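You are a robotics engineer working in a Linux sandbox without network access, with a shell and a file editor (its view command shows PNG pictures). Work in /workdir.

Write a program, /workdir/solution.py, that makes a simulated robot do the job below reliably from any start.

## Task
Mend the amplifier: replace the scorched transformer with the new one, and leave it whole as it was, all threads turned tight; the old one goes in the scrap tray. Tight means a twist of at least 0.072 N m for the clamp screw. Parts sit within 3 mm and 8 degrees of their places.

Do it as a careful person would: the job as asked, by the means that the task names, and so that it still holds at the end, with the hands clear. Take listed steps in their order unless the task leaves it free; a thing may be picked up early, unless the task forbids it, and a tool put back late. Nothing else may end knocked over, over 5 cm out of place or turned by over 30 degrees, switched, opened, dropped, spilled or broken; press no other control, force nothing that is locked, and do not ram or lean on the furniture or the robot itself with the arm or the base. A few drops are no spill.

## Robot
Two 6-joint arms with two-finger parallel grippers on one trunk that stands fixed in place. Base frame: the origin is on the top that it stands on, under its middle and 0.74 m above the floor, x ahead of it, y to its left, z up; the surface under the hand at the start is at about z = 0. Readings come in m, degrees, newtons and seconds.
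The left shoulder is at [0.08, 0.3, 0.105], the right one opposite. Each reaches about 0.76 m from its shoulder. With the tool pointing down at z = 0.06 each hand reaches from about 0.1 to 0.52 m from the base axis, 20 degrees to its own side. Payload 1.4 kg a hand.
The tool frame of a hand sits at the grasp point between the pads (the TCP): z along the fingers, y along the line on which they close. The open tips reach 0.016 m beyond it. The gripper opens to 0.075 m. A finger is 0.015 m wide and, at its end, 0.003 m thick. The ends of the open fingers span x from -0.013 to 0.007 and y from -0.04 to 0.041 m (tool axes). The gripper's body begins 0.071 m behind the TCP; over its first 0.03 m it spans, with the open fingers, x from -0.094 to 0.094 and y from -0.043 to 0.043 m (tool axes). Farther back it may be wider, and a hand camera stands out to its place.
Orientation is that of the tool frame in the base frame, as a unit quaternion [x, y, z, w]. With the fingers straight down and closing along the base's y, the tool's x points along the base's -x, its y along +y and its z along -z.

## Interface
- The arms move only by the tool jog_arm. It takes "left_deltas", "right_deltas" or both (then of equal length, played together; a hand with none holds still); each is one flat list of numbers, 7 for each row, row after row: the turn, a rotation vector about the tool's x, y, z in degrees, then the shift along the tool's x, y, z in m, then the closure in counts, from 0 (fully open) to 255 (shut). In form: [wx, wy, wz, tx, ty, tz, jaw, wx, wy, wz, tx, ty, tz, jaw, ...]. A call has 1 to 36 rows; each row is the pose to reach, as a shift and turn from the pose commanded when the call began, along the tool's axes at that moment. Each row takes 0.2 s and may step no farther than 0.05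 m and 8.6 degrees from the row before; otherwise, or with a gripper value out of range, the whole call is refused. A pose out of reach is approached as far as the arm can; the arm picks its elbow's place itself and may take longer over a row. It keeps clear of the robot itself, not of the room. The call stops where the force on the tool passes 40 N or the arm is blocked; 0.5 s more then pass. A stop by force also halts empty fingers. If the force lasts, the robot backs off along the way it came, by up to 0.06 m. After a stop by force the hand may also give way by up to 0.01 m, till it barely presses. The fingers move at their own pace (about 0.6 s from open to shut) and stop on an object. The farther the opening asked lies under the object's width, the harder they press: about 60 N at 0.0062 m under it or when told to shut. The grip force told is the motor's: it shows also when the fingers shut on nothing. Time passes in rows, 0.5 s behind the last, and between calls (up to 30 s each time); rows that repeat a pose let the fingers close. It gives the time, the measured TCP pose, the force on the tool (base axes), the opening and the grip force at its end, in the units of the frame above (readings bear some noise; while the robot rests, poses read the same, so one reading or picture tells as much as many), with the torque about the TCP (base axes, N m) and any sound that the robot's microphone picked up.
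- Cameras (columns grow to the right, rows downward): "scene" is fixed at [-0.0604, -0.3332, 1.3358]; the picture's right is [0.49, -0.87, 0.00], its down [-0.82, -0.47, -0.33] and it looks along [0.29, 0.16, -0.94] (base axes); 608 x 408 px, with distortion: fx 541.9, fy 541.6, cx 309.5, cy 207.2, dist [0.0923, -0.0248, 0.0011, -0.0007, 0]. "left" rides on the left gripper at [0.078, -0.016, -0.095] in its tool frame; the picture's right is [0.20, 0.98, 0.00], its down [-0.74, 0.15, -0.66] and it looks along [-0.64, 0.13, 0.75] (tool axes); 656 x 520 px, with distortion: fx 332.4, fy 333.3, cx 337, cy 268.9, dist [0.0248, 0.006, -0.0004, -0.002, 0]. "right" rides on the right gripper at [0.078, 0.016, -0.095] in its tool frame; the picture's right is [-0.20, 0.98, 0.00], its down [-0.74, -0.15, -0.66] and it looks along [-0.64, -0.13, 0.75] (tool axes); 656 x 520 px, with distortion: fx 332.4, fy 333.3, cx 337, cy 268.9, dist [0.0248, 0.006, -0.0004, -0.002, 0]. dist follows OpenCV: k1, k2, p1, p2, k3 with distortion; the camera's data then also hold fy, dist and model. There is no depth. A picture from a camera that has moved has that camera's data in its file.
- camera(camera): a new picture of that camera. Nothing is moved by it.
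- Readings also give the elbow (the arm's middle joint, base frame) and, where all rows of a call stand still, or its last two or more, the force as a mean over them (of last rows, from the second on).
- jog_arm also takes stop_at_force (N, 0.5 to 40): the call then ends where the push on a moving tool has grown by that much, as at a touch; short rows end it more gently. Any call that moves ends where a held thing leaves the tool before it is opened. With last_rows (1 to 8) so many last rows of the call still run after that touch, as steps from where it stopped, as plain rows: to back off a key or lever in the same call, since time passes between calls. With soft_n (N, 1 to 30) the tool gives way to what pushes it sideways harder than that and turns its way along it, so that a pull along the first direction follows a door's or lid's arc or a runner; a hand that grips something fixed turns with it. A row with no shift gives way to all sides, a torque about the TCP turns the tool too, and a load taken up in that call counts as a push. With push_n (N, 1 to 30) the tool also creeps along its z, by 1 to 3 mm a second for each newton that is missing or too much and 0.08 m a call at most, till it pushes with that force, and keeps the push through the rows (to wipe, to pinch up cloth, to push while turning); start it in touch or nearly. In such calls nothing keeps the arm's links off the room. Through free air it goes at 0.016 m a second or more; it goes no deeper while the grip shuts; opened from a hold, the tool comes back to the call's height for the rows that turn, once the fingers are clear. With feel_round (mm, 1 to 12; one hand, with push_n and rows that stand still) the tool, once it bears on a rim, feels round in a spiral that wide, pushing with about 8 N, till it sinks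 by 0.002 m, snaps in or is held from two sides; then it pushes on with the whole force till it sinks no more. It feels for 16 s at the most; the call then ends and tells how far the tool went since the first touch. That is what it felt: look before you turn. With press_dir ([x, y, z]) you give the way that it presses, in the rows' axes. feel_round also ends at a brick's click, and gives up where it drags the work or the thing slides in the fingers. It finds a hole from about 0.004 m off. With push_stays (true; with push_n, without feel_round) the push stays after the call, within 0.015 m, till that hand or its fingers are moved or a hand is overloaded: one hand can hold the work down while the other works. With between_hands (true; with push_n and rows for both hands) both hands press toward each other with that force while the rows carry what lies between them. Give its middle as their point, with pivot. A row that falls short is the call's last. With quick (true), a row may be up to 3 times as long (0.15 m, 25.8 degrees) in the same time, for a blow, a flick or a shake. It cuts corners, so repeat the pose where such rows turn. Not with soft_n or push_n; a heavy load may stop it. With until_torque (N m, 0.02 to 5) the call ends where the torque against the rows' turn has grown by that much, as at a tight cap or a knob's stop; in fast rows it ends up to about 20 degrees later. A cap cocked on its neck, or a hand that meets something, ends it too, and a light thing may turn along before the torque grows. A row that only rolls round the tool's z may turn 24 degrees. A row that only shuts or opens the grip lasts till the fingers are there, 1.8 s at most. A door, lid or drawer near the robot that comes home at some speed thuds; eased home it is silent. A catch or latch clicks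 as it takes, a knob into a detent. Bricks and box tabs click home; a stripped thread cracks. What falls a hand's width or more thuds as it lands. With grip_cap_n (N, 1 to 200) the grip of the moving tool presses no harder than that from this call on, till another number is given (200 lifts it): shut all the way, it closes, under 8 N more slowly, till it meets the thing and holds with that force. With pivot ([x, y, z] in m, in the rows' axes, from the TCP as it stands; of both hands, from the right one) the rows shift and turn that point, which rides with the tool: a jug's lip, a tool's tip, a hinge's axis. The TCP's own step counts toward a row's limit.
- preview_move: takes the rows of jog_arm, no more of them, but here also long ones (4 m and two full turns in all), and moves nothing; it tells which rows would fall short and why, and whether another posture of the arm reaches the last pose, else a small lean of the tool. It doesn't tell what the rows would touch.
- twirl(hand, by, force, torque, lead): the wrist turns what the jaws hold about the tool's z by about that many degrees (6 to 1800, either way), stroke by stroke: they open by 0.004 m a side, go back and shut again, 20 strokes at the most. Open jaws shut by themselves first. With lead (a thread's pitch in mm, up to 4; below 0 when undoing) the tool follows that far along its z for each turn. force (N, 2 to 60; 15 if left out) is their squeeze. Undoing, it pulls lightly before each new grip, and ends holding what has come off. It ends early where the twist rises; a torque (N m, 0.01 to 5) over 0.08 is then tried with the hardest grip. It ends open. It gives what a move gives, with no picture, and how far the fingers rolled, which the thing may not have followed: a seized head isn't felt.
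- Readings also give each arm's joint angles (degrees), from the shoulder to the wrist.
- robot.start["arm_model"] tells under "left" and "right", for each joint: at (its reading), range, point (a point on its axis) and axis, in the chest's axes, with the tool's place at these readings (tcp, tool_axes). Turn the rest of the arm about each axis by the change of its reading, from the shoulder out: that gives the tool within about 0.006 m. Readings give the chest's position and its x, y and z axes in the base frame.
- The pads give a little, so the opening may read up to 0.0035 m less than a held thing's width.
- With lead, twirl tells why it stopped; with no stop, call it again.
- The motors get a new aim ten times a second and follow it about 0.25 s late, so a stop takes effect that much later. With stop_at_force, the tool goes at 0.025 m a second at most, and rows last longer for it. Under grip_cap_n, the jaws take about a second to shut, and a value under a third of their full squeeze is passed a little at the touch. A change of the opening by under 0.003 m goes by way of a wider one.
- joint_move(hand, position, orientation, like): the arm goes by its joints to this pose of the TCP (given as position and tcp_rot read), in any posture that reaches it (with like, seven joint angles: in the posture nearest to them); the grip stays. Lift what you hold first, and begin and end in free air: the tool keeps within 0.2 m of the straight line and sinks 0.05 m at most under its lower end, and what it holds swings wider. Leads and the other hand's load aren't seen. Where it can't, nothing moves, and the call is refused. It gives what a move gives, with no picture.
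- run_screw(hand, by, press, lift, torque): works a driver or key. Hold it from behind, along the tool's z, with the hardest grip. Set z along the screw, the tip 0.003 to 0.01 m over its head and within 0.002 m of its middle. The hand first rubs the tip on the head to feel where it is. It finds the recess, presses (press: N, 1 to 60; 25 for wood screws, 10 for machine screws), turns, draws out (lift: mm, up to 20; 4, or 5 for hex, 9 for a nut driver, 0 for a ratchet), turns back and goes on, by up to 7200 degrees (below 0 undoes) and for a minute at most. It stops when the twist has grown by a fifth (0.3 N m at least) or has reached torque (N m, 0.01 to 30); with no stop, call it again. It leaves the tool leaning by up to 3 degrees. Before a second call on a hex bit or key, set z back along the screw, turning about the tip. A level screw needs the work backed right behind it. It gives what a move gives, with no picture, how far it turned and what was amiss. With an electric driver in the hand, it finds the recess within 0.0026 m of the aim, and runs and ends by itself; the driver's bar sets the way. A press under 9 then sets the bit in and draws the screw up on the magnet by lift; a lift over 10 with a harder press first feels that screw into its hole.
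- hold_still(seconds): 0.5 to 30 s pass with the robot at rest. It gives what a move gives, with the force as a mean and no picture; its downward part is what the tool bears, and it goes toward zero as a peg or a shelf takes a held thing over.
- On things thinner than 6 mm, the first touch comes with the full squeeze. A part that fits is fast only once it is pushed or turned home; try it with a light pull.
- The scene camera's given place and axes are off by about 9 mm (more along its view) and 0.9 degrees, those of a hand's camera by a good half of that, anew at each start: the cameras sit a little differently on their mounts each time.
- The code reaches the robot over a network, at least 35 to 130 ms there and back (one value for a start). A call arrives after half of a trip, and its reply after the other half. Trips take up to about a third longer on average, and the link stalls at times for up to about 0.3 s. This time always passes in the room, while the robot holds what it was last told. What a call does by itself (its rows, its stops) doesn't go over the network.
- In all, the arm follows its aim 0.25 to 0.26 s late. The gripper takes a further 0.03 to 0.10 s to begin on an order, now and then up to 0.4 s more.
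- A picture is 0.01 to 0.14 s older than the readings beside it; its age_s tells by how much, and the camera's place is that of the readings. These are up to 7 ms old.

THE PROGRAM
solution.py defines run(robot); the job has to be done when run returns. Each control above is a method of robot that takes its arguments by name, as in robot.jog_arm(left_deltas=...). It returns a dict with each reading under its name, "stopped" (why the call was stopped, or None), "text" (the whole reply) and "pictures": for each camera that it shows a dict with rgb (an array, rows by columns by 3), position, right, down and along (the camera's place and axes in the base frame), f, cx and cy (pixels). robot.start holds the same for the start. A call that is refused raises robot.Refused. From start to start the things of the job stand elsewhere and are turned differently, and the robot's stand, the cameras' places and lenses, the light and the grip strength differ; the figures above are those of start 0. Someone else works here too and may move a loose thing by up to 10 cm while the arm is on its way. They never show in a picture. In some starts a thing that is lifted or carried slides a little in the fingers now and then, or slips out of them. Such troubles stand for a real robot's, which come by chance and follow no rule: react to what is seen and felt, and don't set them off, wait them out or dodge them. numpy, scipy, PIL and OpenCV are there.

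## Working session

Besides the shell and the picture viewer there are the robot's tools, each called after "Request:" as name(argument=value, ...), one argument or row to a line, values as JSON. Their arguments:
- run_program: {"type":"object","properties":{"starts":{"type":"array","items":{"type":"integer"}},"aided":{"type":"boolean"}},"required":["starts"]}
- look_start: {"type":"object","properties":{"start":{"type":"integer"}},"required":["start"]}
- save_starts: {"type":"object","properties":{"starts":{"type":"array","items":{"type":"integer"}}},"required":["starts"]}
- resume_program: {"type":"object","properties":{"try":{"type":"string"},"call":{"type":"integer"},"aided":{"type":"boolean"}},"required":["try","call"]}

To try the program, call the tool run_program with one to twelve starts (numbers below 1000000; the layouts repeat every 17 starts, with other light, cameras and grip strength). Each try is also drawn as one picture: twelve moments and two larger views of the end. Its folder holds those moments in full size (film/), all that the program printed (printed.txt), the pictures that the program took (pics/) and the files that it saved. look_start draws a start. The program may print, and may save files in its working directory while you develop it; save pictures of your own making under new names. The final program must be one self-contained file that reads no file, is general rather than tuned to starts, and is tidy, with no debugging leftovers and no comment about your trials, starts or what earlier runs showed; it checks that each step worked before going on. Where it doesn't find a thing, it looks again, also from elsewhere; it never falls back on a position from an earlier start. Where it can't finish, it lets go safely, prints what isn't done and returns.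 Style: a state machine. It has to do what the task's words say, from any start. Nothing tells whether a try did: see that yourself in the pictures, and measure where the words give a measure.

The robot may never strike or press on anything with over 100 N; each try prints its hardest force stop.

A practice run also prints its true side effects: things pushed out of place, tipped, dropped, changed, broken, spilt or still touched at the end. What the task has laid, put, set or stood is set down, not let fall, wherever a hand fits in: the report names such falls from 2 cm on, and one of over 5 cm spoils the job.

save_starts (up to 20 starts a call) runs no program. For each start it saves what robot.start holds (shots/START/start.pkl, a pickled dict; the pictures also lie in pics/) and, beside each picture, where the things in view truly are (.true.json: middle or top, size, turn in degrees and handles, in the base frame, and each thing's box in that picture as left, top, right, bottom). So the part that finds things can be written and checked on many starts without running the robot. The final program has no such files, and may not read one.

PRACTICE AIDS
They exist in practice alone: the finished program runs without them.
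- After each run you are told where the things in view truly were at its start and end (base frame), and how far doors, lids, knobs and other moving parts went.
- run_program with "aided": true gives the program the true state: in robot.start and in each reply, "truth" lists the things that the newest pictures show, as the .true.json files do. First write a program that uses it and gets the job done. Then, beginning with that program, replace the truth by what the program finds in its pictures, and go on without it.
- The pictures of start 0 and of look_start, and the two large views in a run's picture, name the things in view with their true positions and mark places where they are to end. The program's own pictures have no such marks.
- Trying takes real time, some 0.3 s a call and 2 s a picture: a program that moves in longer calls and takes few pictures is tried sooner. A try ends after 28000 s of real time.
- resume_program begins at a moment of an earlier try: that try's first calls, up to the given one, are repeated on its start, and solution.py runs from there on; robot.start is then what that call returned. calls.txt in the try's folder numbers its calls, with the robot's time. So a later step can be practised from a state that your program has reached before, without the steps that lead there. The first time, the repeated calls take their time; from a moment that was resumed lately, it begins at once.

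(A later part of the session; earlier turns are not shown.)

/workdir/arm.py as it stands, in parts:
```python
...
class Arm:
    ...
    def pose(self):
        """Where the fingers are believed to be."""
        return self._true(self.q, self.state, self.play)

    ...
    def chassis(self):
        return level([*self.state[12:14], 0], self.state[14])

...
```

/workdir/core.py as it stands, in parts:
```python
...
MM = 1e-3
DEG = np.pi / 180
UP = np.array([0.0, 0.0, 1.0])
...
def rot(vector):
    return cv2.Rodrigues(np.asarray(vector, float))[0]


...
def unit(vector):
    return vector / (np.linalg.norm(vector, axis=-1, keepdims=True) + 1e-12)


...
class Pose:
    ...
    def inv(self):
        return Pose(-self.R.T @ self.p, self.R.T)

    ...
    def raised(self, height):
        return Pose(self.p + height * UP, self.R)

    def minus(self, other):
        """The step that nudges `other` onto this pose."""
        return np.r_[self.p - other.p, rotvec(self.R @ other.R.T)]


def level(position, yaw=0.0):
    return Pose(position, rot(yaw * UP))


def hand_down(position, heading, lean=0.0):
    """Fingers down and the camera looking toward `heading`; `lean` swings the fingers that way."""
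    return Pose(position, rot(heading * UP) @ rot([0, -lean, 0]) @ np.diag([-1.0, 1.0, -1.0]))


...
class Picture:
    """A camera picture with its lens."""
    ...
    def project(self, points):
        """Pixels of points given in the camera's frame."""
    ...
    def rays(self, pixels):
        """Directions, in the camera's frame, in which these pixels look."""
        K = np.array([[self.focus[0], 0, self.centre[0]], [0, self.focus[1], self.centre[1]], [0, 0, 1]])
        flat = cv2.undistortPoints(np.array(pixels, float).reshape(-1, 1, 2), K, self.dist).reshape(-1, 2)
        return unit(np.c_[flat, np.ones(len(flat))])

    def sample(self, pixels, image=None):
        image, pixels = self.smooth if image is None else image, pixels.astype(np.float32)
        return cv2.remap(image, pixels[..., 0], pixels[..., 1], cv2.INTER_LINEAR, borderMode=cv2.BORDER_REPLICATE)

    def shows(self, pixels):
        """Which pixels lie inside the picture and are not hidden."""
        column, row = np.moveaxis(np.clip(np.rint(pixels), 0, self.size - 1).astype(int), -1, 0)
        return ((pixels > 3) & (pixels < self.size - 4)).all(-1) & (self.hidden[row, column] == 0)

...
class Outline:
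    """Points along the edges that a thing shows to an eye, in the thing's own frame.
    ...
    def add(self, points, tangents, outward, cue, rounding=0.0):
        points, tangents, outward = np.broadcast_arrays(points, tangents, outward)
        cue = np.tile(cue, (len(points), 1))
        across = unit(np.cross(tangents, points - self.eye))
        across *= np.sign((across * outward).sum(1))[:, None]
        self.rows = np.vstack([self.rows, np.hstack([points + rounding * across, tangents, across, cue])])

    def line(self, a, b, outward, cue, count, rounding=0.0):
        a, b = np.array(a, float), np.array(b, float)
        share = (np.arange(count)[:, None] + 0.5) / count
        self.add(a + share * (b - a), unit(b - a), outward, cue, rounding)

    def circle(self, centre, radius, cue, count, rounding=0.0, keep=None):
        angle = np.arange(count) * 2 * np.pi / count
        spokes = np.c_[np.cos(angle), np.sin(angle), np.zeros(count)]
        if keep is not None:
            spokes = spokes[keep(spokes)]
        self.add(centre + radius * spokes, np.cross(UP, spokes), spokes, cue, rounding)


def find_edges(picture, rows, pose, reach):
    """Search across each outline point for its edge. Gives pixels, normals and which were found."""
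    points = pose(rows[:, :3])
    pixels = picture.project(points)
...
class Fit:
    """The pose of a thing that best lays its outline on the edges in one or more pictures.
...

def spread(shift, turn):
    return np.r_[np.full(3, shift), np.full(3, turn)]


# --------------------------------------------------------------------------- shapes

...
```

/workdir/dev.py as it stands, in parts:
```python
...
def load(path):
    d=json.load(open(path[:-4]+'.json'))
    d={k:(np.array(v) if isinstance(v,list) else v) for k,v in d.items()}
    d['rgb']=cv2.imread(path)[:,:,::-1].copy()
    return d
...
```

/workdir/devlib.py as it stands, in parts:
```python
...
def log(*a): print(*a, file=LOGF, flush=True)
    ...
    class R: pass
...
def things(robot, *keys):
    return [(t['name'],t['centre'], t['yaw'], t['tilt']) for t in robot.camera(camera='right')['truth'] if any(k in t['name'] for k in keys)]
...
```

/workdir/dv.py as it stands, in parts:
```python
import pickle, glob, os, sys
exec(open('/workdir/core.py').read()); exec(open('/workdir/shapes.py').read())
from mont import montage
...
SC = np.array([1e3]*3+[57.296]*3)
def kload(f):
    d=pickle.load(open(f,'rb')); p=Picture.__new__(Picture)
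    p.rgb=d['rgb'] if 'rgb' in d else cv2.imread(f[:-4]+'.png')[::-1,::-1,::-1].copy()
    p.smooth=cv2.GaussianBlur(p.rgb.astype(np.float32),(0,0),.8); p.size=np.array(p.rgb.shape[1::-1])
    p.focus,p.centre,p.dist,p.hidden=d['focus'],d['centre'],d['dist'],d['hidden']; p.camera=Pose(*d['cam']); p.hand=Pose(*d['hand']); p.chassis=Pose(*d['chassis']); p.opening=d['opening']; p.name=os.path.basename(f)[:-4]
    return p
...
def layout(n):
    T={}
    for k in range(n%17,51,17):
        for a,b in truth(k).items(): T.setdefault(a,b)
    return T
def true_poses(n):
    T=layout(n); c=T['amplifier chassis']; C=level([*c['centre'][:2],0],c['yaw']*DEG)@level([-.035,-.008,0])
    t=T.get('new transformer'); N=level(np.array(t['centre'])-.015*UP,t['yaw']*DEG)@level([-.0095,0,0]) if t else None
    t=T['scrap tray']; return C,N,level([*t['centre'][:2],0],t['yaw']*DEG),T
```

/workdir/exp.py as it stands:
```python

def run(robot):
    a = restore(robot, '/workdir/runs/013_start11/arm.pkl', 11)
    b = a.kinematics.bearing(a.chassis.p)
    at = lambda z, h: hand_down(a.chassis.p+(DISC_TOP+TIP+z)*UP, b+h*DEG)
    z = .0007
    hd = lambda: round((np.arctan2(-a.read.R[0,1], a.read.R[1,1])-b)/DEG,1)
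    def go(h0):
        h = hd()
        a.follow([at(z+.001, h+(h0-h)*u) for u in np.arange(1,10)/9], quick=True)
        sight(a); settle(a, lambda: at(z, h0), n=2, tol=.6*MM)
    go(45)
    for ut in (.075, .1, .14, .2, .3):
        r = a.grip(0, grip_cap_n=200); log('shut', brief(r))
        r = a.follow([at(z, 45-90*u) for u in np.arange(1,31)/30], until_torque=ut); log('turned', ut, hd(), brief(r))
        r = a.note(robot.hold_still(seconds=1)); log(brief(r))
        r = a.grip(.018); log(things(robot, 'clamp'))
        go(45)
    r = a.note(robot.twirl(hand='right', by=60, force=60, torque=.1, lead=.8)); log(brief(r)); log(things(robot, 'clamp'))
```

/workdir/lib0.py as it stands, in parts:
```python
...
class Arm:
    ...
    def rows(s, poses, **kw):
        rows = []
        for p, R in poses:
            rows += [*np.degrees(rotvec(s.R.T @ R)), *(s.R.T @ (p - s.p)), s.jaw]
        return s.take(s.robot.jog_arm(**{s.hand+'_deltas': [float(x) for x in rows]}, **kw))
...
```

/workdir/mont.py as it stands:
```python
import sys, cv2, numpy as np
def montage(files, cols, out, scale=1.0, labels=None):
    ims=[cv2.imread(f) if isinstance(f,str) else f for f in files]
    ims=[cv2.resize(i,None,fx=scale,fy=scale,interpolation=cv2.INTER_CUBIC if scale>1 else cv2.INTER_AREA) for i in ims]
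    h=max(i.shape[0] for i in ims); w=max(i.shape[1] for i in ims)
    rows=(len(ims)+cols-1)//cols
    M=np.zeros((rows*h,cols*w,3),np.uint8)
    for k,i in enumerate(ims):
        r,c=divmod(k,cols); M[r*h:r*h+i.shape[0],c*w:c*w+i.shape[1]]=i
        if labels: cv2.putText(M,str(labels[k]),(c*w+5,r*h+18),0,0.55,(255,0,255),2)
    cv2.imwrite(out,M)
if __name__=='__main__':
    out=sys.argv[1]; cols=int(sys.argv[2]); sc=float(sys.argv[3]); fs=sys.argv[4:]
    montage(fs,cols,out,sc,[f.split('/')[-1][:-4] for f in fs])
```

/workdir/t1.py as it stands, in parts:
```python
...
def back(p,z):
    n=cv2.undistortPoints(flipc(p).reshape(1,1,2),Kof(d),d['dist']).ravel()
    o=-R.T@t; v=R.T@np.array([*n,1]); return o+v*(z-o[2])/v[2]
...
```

View /workdir/view/a.png

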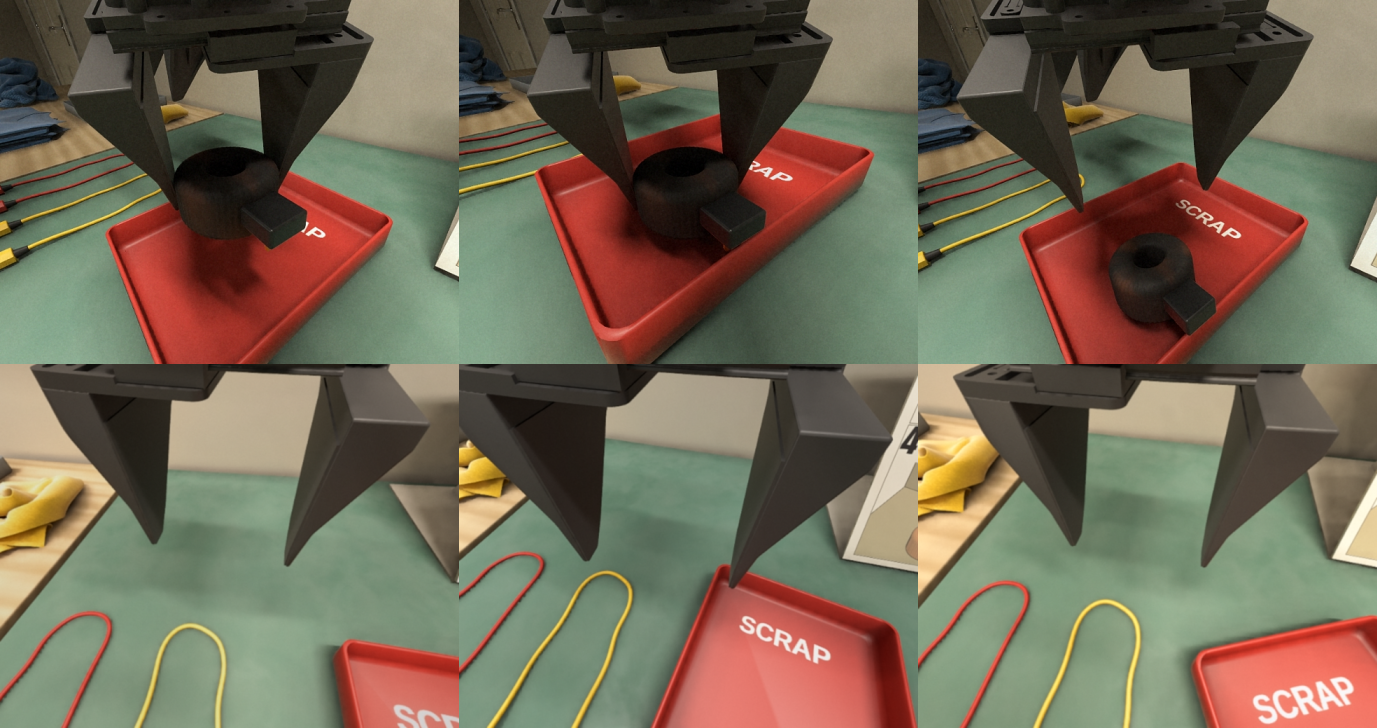

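```bash
cd /workdir && mkdir -p old && cp core.py shapes.py arm.py devlib.py dv.py exp.py old/ && mv t[0-9]*.py r[0-9].py lib0.py vis0.py dev.py *.pkl old/ 
python3 - <<'EOF'
s=open('core.py').read()
i=s.index('# --------------------------------------------------------------------------- shapes')
head='''"""Replace the amplifier's scorched transformer, with the right arm and its hand camera.

The fingers undo the clamp screw, lay the clamp disc aside with the screw still in it, swap the
transformers, put the disc back and turn the screw tight. Everything is found by laying its outline
on the edges in a picture; the amplifier also serves as the gauge for the arm's own errors.
"""

from enum import Enum
from functools import partial

'''
s=head+s[:i].rstrip()+'\n'
s=s.replace('''def level(position''','''def spread(shift, turn):
    return np.r_[np.full(3, shift), np.full(3, turn)]


def level(position''').replace('''

def spread(shift, turn):
    return np.r_[np.full(3, shift), np.full(3, turn)]
''','',1) if False else s
open('core.py','w').write(s)
EOF
cat > shapes.py <<'EOF'


# --------------------------------------------------------------------------- what things look like

TO_BRIGHTER = np.array([2.2, 2.2, 2.2, 0])
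BRASS_TO_MAT = np.array([-10.0, 10.0, 0.0, 1])
BOARD_TO_BRASS = np.array([5.0, -5.0, 0.0, 0])
TO_BLUE = np.array([-3.3, 0.0, 3.3, 0])
STEEL_TO_DARKER = np.array([0.0, 0.0, -3.3, 0])
STEEL_TO_BRASS = np.array([0.0, 4.0, -4.0, 0])
FROM_RED = np.array([-5.0, 5.0, 0.0, 1])
FROM_BLACK = np.array([3.0, 3.0, 0.0, 0])

# A finger's silhouette in the hand camera: from the far edge round the tip to the back.
# Tool axes, with y counted outward from the gripping face.
FINGER_CORNERS = MM * np.array([
    [[-43.68, 2.08, -27.22], [-5.83, -0.26, 14.29], [5.5, 0.17, 15.56],
     [6.6, 2.67, 15.64], [6.37, 7.63, -11.23], [6.43, 18.51, -37.44]],
    [[-44.06, 1.39, -26.9], [-9.03, -0.7, 11.86], [4.72, -0.34, 16.66],
     [6.15, 2.22, 16.18], [6.27, 7.12, -11.57], [6.15, 18.12, -37.65]]])
FINGER_ROOT = MM * np.array([[-72, 0, -52], [-72, 32, -52], [8, 26, -52], [8, 0, -52]])
PALM = MM * np.array([[x, y, z] for x in (-90, 8) for y in (-70, 70) for z in (-62, -100)])
CAMERA_BODY = MM * np.array([[x, y, -72] for x in range(55, 106, 10) for y in range(-10, 41, 10)])
TIP = 17.1 * MM

# The amplifier's frame: origin on the bench under the post, x toward the socket, y toward the wall.
DECK = 22 * MM
DISC_TOP = 60 * MM
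AMPLIFIER_BOXES = MM * np.array([[[-95, -77, 0], [165, 93, 22]], [[-95, 85, 0], [165, 96, 62]],
                                 [[90, -25, 0], [150, 66, 60]]])

# A transformer's frame: origin in the middle of its underside, x toward its plug.
PLUG = np.array([[26, -9.7, 13.3], [46.6, 9.7, 21.0]])

# The tray's frame: origin on the bench under its middle.
TRAY = np.array([[-75.0, -100.0, 0.0], [75.0, 100.0, 30.0]])
TRAY_FLOOR = 4 * MM


def finger_corners(opening, corners=FINGER_CORNERS):
    return [finger * [1, side, 1] + [0, side * opening / 2, 0] for finger, side in zip(corners, (-1, 1))]


def finger_outline(eye, opening):
    outline = Outline(eye)
    for corners in finger_corners(opening):
        for a, b, count in zip(corners, corners[1:], (24, 6, 2, 14, 20)):
            across = np.cross(b - a, a - eye)
            outward = across * np.sign(across @ (a - corners.mean(0)))
            outline.line(a + 0.1 * (b - a), b - 0.1 * (b - a), outward, TO_BRIGHTER, count)
    return outline


def amplifier_outline(eye):
    outline = Outline(eye / MM)
    x, y = outline.eye[:2]
    if x > -90:
        outline.line([-93.1, -72, 20.7], [-93.1, 86, 20.7], [-1, 0, 1], BRASS_TO_MAT, 40, 1.76)
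    if x < 160:
        outline.line([163.1, -72, 20.7], [163.1, 86, 20.7], [1, 0, 1], BRASS_TO_MAT, 40, 1.76)
    if y > -72:
        outline.line([-90, -75.2, 20.7], [160, -75.2, 20.7], [0, -1, 1], BRASS_TO_MAT, 60, 1.76)
    if y < 80:
        outline.line([-90, 91.4, 61.6], [160, 91.4, 61.6], [0, 1, 1], BRASS_TO_MAT, 60, 1.54)
        outline.line([-93.5, 91.4, 28], [-93.5, 91.4, 58], [-1, 0, 0], BRASS_TO_MAT, 8, 1.54)
        outline.line([163.5, 91.4, 28], [163.5, 91.4, 58], [1, 0, 0], BRASS_TO_MAT, 8, 1.54)
    for a, b, outward, count in (([70, -60], [70, 76], [-1, 0], 40), ([155, -60], [155, 76], [1, 0], 40),
                                 ([72, -62], [153, -62], [0, -1], 26), ([72, 78], [153, 78], [0, 1], 26)):
        height = 22.8 if (outline.eye[:2] - a) @ outward > 0 else 26.1
        outline.line([*a, height], [*b, height], [*outward, 0], BOARD_TO_BRASS, count)
    for centre, radius, count in (([103, 53, 58.8], 9.4, 20), ([135, 53, 58.8], 9.4, 20),
                                  ([137, 8, 40.6], 4.6, 12), ([137, -12, 40.6], 4.6, 12)):
        outline.circle(centre, radius, TO_BLUE, count)
    return outline.scaled(MM)


def box_edges(low, high):
    """Each edge of a box: its ends and the normals of the two faces that meet there."""
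    for along in range(3):
        for signs in ((-1, -1), (-1, 1), (1, -1), (1, 1)):
            normals = np.delete(np.eye(3), along, 0) * np.array(signs)[:, None]
            middle = (low + high) / 2 + normals.sum(0) * (high - low) / 2
            half = np.eye(3)[along] * (high - low) / 2
            yield middle - half, middle + half, normals


def tray_outline(eye):
    outline = Outline(eye / MM)
    for a, b, normals in box_edges(*TRAY):
        if a[2] == b[2] and np.prod(normals @ (outline.eye - a)) < 0:
            outline.line(a + 0.06 * (b - a), b - 0.06 * (b - a), normals.sum(0), FROM_RED, 36)
    return outline.scaled(MM)


def transformer_outline(eye, scorched):
    outline = Outline(eye / MM)
    eye, cue, radius = outline.eye, FROM_BLACK if scorched else FROM_RED, 29.2
    toward_eye = unit(eye * [1, 1, 0])
    for height, rounding, side in ((23.2, 6.8, 1), (5, 5, -1)):
        outline.circle([0, 0, height], radius - rounding, cue, 72, rounding,
                       lambda spokes: side * (radius - spokes @ eye) * (eye[2] - height) > 0)
    for side in (-1, 1):
        spoke = rot(UP * side * np.arccos(min(1, radius / np.hypot(*eye[:2])))) @ toward_eye
        outline.line(radius * spoke + 5 * UP, radius * spoke + 23 * UP, spoke, cue, 6)
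    if not scorched:
        outline.circle([0, 0, 29], 12.8, TO_BRIGHTER, 30, keep=lambda spokes: spokes @ toward_eye > -0.1)
    ring_rows = len(outline.rows)
    for a, b, normals in box_edges(*PLUG):
        grazing = 0.3 * (normals[:, 2] == 0) * (a[2] == b[2])
        if np.prod(normals @ unit(eye - (a + b) / 2) - grazing) < 0:
            outline.line(a, b, normals.sum(0), FROM_BLACK, int(np.linalg.norm(b - a) / 1.7), 1.2)
    points = outline.rows[:, None, :3]
    sight = points + unit(eye - points) * np.arange(0, 70, 1.5)[:, None]
    in_plug = ((sight > PLUG[0] - 3) & (sight < PLUG[1] + 3)).all(2)
    in_ring = np.hypot(np.maximum(np.hypot(sight[..., 0], sight[..., 1]) - 22, 0),
                       np.maximum(np.abs(sight[..., 2] - 14) - 9, 0)) < 8.5
    outline.rows = outline.rows[~np.vstack([in_plug[:ring_rows], in_ring[ring_rows:]]).any(1)]
    return outline.scaled(MM)


def disc_outline(eye):
    """The clamp disc, whose frame has its origin in the middle of its top."""
    outline = Outline(eye / MM)
    outline.circle([0, 0, 0], 24.0, STEEL_TO_DARKER, 64)
    outline.rows[::2, 9:] = STEEL_TO_BRASS
    return outline.scaled(MM)


def cylinder(radius, low, high):
    angles = np.arange(16) * np.pi / 8
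    return MM * np.array([[radius * np.cos(a), radius * np.sin(a), z] for a in angles for z in (low, high)])
EOF
python3 - <<'EOF'
s=open('/workdir/core.py').read()
s=s.replace('''        self.add(centre + radius * spokes, np.cross(UP, spokes), spokes, cue, rounding)
''','''        self.add(centre + radius * spokes, np.cross(UP, spokes), spokes, cue, rounding)

    def scaled(self, factor):
        self.rows[:, :3] *= factor
        return self
''')
open('/workdir/core.py','w').write(s)
EOF
tail -12 core.py; python3 -c "
from dv import *
s=pickle.load(open('shots/0/start.pkl','rb')); p=Picture(s['pictures']['scene'])
for uv,z in (((200,295),0),((222,285),0)):
    r=p.camera.R@p.rays([uv])[0]; print(p.camera.p+r*(z-p.camera.p[2])/r[2])
print([ (layout(n)['leaflet']['centre'][:2],layout(n)['leaflet']['yaw']) for n in range(17)])
print(sorted({k for n in range(17) for k in layout(n)}))
"; df -h /workdir | tail -1; head -5 runs/012_start11/calls.txt; ls runs/012_start11/pics | head
```

```text
        for picture, to_camera, points, hits, normals in matches:
            arms = points @ pose.R.T
            shifted = to_camera(arms + pose.p + 1e-6 * np.vstack([np.zeros(3), np.eye(3)])[:, None])
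            miss = ((picture.project(shifted) - hits) * normals).sum(2)
            gradient = (miss[1:] - miss[0]).T * 1e6
            misses.append(miss[0])
            J.append(np.hstack([gradient, np.cross(arms, gradient)]))
        return np.concatenate(misses), np.vstack(J)


def spread(shift, turn):
    return np.r_[np.full(3, shift), np.full(3, turn)]
[0.01 0.02 0.  ]
[ 0.06 -0.02  0.  ]
[([0.63, -0.195], -90.0), ([0.58, -0.145], -90.0), ([0.623, -0.167], -92.0), ([0.579, -0.099], -94.0), ([0.638, -0.076], -88.0), ([0.63, -0.195], -90.0), ([0.53, -0.245], -90.0), ([0.575, -0.098], -93.0), ([0.637, -0.193], -91.0), ([0.589, -0.164], -89.0), ([0.639, -0.164], -91.0), ([0.558, -0.181], -90.0), ([0.618, -0.234], -92.0), ([0.625, -0.188], -89.0), ([0.566, -0.108], -90.0), ([0.591, -0.18], -90.0), ([0.566, -0.158], -89.0)]
['amplifier chassis', 'blue plug', 'blue test lead', 'clamp disc', 'clamp screw', 'cross screwdriver', 'drive drum', 'leaflet', 'new transformer', 'red plug', 'red test lead', 'scorched transformer', 'scrap', 'scrap tray', 'spares board', 'yellow plug', 'yellow polishing cloth', 'yellow test lead']
/dev/vda        252G  3.0G   79G   4% /
1 2.6 s jog_arm
2 2.7 s camera
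3 5.2 s jog_arm
4 5.3 s camera
5 7.0 s jog_arm
509_right.json
509_right.png
514_right.json
514_right.png
515_right.json
515_right.png
517_right.json
517_right.png
518_right.json
518_right.png
```

```bash
cd /workdir && cat > things.py <<'EOF'


# --------------------------------------------------------------------------- finding things

# Colours, as lower and upper bounds on log(red / green), log(blue / green) and log(green).
BRASS = (-0.08, -1.5, 3.8), (0.28, -0.4, 9)
BOARD_GREEN = (-1.5, -1.5, 0), (-0.3, -0.33, 9)
BLUE = (-2.0, 0.15, 0), (-0.15, 2.0, 9)
ORANGE = (0.42, -2.5, 0), (1.3, -0.55, 9)
RED = (0.3, -0.55, 0), (2.5, 0.25, 9)
BLACK = (-0.1, -0.45, 0), (0.7, 0.3, 4.0)
STEEL = (-0.1, -0.3, 4.5), (0.25, 0.15, 9)

CELL = 4 * MM
BENCH = np.stack(np.meshgrid(np.arange(0.04, 0.62, CELL), np.arange(-0.78, 0.4, CELL), [0.0]), -1)[:, :, 0]


def top_view(picture, colour, height):
    """How much of a colour the picture shows at each cell of a level plane over the bench."""
    red, green, blue = np.moveaxis(np.log(picture.smooth + 5), -1, 0)
    values = np.dstack([red - green, blue - green, green])
    likeness = np.clip(0.5 + np.minimum(values - colour[0], colour[1] - values).min(2) / 0.15, 0, 1)
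    points = picture.camera.inv(BENCH + height * UP)
    pixels = picture.project(points)
    return picture.sample(pixels, likeness.astype(np.float32)) * picture.shows(pixels) * (points[..., 2] > 0.02)


class Patch:
    """A level patch of one colour on a thing: a rectangle with rounded corners, in millimetres."""

    def __init__(self, colour, centre, half_sides=(0, 0), rounding=0):
        self.colour, self.centre, self.half_sides, self.rounding = colour, np.array(centre), half_sides, rounding

    def kernel(self, yaw):
        """Weights that reward the colour on the patch and punish it in a band around."""
        reach = int((np.hypot(*(np.abs(self.centre[:2]) + self.half_sides)) + self.rounding + 16) * MM / CELL)
        steps = np.arange(-reach, reach + 1) * CELL / MM
        points = np.dstack(np.meshgrid(steps, steps)) @ rot(yaw * UP)[:2, :2] - self.centre[:2]
        distance = np.linalg.norm(np.maximum(np.abs(points) - self.half_sides, 0), axis=2) - self.rounding
        inside, band = distance <= 0, (distance > 3) & (distance < 16)
        return inside / inside.sum() - band / band.sum()


class Thing:
    """Something on the bench. `place` is where it is believed to be, or None while that is not known."""

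    SPREAD = spread(0.02, 3 * DEG)
    ENOUGH = 60, 0.6
    TURNS = 1

    def __init__(self, name, outline, patches, rest_height=0.0):
        self.name, self.outline, self.patches, self.rest_height = name, outline, patches, rest_height
        self.place = None

    def fit(self, picture, guess, reaches):
        fit = Fit([(picture, picture.camera)], self.outline, guess, self.SPREAD, reaches)
        return fit if fit.hits >= self.ENOUGH[0] and fit.share >= self.ENOUGH[1] else None

    def track(self, picture):
        """Fit it near its believed place."""
        if self.place is not None:
            return self.fit(picture, self.place, (8, 5, 3, 3)) or self.fit(picture, self.place, (20, 12, 8, 5, 3, 3))

    def search(self, picture):
        """Fit it anywhere on the bench, trying the places where its colours show."""
        views = [top_view(picture, patch.colour, self.rest_height + patch.centre[2] * MM) for patch in self.patches]
        yaws = np.arange(0, 360, 8) * DEG
        scores = np.array([np.mean([cv2.filter2D(view, -1, patch.kernel(yaw), borderType=cv2.BORDER_CONSTANT)
                                    for view, patch in zip(views, self.patches)], 0) for yaw in yaws])
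        fits = []
        for _ in range(3):
            best, row, column = np.unravel_index(scores.argmax(), scores.shape)
            if scores[best, row, column] < 0.15:
                break
            for turn in np.arange(self.TURNS) * 2 * np.pi / self.TURNS:
                guess = level(BENCH[row, column] + self.rest_height * UP, yaws[best] + turn)
                fits.append(self.fit(picture, guess, (20, 12, 8, 5, 3, 3)))
            scores[:, np.linalg.norm(BENCH - BENCH[row, column], axis=2) < 0.04] = 0
        return max(filter(None, fits), key=lambda fit: fit.hits, default=None)


class Part(Thing):
    """A thing that the hand takes. Each of its grasps is a pose of the hand in the part's frame."""

    width = squeeze = grasp_height = headings = hull = None

    def grasps(self):
        return [(hand_down(self.grasp_height * UP, heading * DEG, lean * DEG), heading, lean)
                for heading in self.headings for lean in self.LEANS]


class Transformer(Part):
    SPREAD = np.r_[np.full(3, 0.01), 6 * DEG, 6 * DEG, 15 * DEG]
    ENOUGH = 40, 0.65
    TURNS = 9
    LEANS = 0, 7, 14, 21
    width, squeeze, grasp_height, top = 57.6 * MM, 40, 24 * MM, 30 * MM
    headings = [*range(135, 226, 15), *range(-30, 31, 10)]
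    hull = np.vstack([cylinder(29, 0, 30), MM * np.array([[47, y, z] for y in (-10, 10) for z in (5, 22)])])

    def __init__(self, name, scorched):
        patches = [Patch(BLACK if scorched else ORANGE, (0, 0, 20), rounding=29), Patch(BLACK, (39, 0, 18), (7, 9))]
        super().__init__(name, partial(transformer_outline, scorched=scorched), patches, 9 * MM)


class Disc(Part):
    SPREAD = spread(0.01, 2 * DEG)
    ENOUGH = 20, 0.45
    LEANS = 0, 7, 14, 21
    width, squeeze, grasp_height, top = 47 * MM, 25, TIP - 7 * MM, 8 * MM
    headings = range(0, 360, 15)
    hull = cylinder(24, -14, 4)

    def __init__(self):
        super().__init__("clamp disc", disc_outline, [Patch(STEEL, (0, 0, 0), rounding=23)], 30 * MM)


def amplifier_thing():
    return Thing("amplifier", amplifier_outline, [
        Patch(BRASS, (35, 8, 22), (130, 85)), Patch(BOARD_GREEN, (112, 8, 25), (42, 70)),
        Patch(BLUE, (119, 53, 55), (16, 0), 10)])


def tray_thing():
    return Thing("scrap tray", tray_outline, [Patch(RED, (0, 0, 18), TRAY[1, :2])])
EOF
cat > dv.py.new <<'EOF'
EOF
rm dv.py.new; sed -i "s#exec(open('/workdir/shapes.py').read())#exec(open('/workdir/shapes.py').read()); exec(open('/workdir/things.py').read())#" dv.py
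cat > s1.py <<'EOF'
from dv import *
import time
A=[kload(f) for f in sorted(glob.glob('runs/009_start11/k*.pkl'))]; B=[kload(f) for f in sorted(glob.glob('runs/010_start11/k*.pkl'))]; C=[kload(f) for f in sorted(glob.glob('runs/011_start11/k*.pkl'))];D=[kload(f) for f in sorted(glob.glob('runs/012_start11/k*.pkl'))]
Ct,N,Y,T=true_poses(11)
def t(thing,p,ref):
    t0=time.time(); f=thing.search(p)
    print(thing.name.ljust(12),p.name.ljust(12),None if f is None else f'{f.hits}/{f.shown} {f.pose.minus(ref)*SC}',round(time.time()-t0,2))
for p in (A[0],A[11],B[0],B[13],B[16],B[19],B[20]): t(amplifier_thing(),p,p.chassis)
for p in B[7:14]: t(tray_thing(),p,Y)
g=level([.3685,-.4178,.009],41.5*DEG)
for p in B[19:]+C[:3]: t(Transformer('new',False),p,g)
for p in A[11:15]+B[:1]+B[11:13]: t(Transformer('old',True),p,p.chassis.raised(DECK))
for p in [A[0],A[11],A[12],B[13],D[0],D[1],B[20]]: t(Disc(),p,p.chassis@level([-.0615,-.042,.036]))
EOF
python3 s1.py
```

```text
amplifier    k00_above    167/179 [-0.02 -0.    0.02 -0.01 -0.05 -0.01] 0.52
amplifier    k11_parked   None 0.47
amplifier    k00_above    None 0.49
amplifier    k13_seat     None 0.48
amplifier    k16_seat     None 0.48
amplifier    k19_seat     None 0.49
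amplifier    k20_new      None 0.42
scrap tray   k07_lift100  70/99 [ 30.14  79.91 -17.57  -3.76  -0.86  -4.4 ] 0.18
scrap tray   k08_tray     None 0.17
scrap tray   k09_tray     82/123 [ 84.38  29.31 -21.11   0.37  -0.37  89.64] 0.17
scrap tray   k10_trayd    83/123 [ 84.32  30.24 -21.42   0.56  -0.31  89.82] 0.17
scrap tray   k11_rel      82/122 [ 73.51  29.06 -19.05  -0.8   -0.32 -90.03] 0.17
scrap tray   k12_up       111/115 [-8.99  5.56  1.76 -0.14  0.03 -0.22] 0.17
scrap tray   k13_seat     None 0.17
new          k19_seat     None 0.77
new          k20_new      112/133 [ 0.94 -0.55 -1.77 -1.61 -0.7  -5.79] 0.61
new          k21_new      133/133 [ 0.71 -0.16 -1.48 -1.74 -0.67  0.26] 0.79
new          k22_new      120/120 [-0.66 -1.15 -1.98 -2.34  0.67 -0.47] 0.78
new          k23_new      117/129 [-1.18 -0.16 -1.89 -2.04  1.93  0.27] 0.77
new          k24_new      131/132 [ 1.28  0.3  -1.15 -0.83 -1.09  0.27] 0.78
new          k25_new      130/132 [ 0.41  0.91 -0.47 -0.46 -0.55  0.11] 0.78
new          k26_new      None 0.78
new          k00_h45      116/129 [-1.38 -0.68 -2.42 -2.31  1.99  0.56] 0.78
new          k01_h35      99/129 [  -1.39   -1.16   -2.12   -3.12   -3.04 -172.69] 0.79
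new          k02_h0       123/128 [-1.06 -0.34 -1.91 -1.92  1.71  0.2 ] 0.79
old          k11_parked   None 0.75
old          k12_bare     76/113 [  0.69   0.28   0.89  -0.14  -6.08 170.33] 0.73
old          k13_bare2    99/107 [ 0.42 -0.63  1.18 -0.8   0.23 -0.67] 0.72
old          k14_lean     89/107 [ 0.93 -0.87  1.17 -0.09 -0.43 -0.63] 0.73
old          k00_above    96/106 [ 0.46 -0.83  1.12 -0.2  -0.3  -0.23] 0.73
old          k11_rel      None 0.73
old          k12_up       None 0.75
clamp disc   k00_above    57/64 [ 46.65 -58.02  22.92   0.44   0.62  85.99] 0.14
clamp disc   k11_parked   63/64 [ 1.99  0.77 -2.18 -0.08  0.27 85.97] 0.15
clamp disc   k12_bare     None 0.14
clamp disc   k13_seat     None 0.14
clamp disc   k00_h40      63/64 [ 2.67  1.18 -1.48 -0.48 -0.1  85.87] 0.14
clamp disc   k01_h18      58/64 [ 2.08  1.7  -0.38  0.18  0.14 85.87] 0.14
clamp disc   k20_new      None 0.14
```

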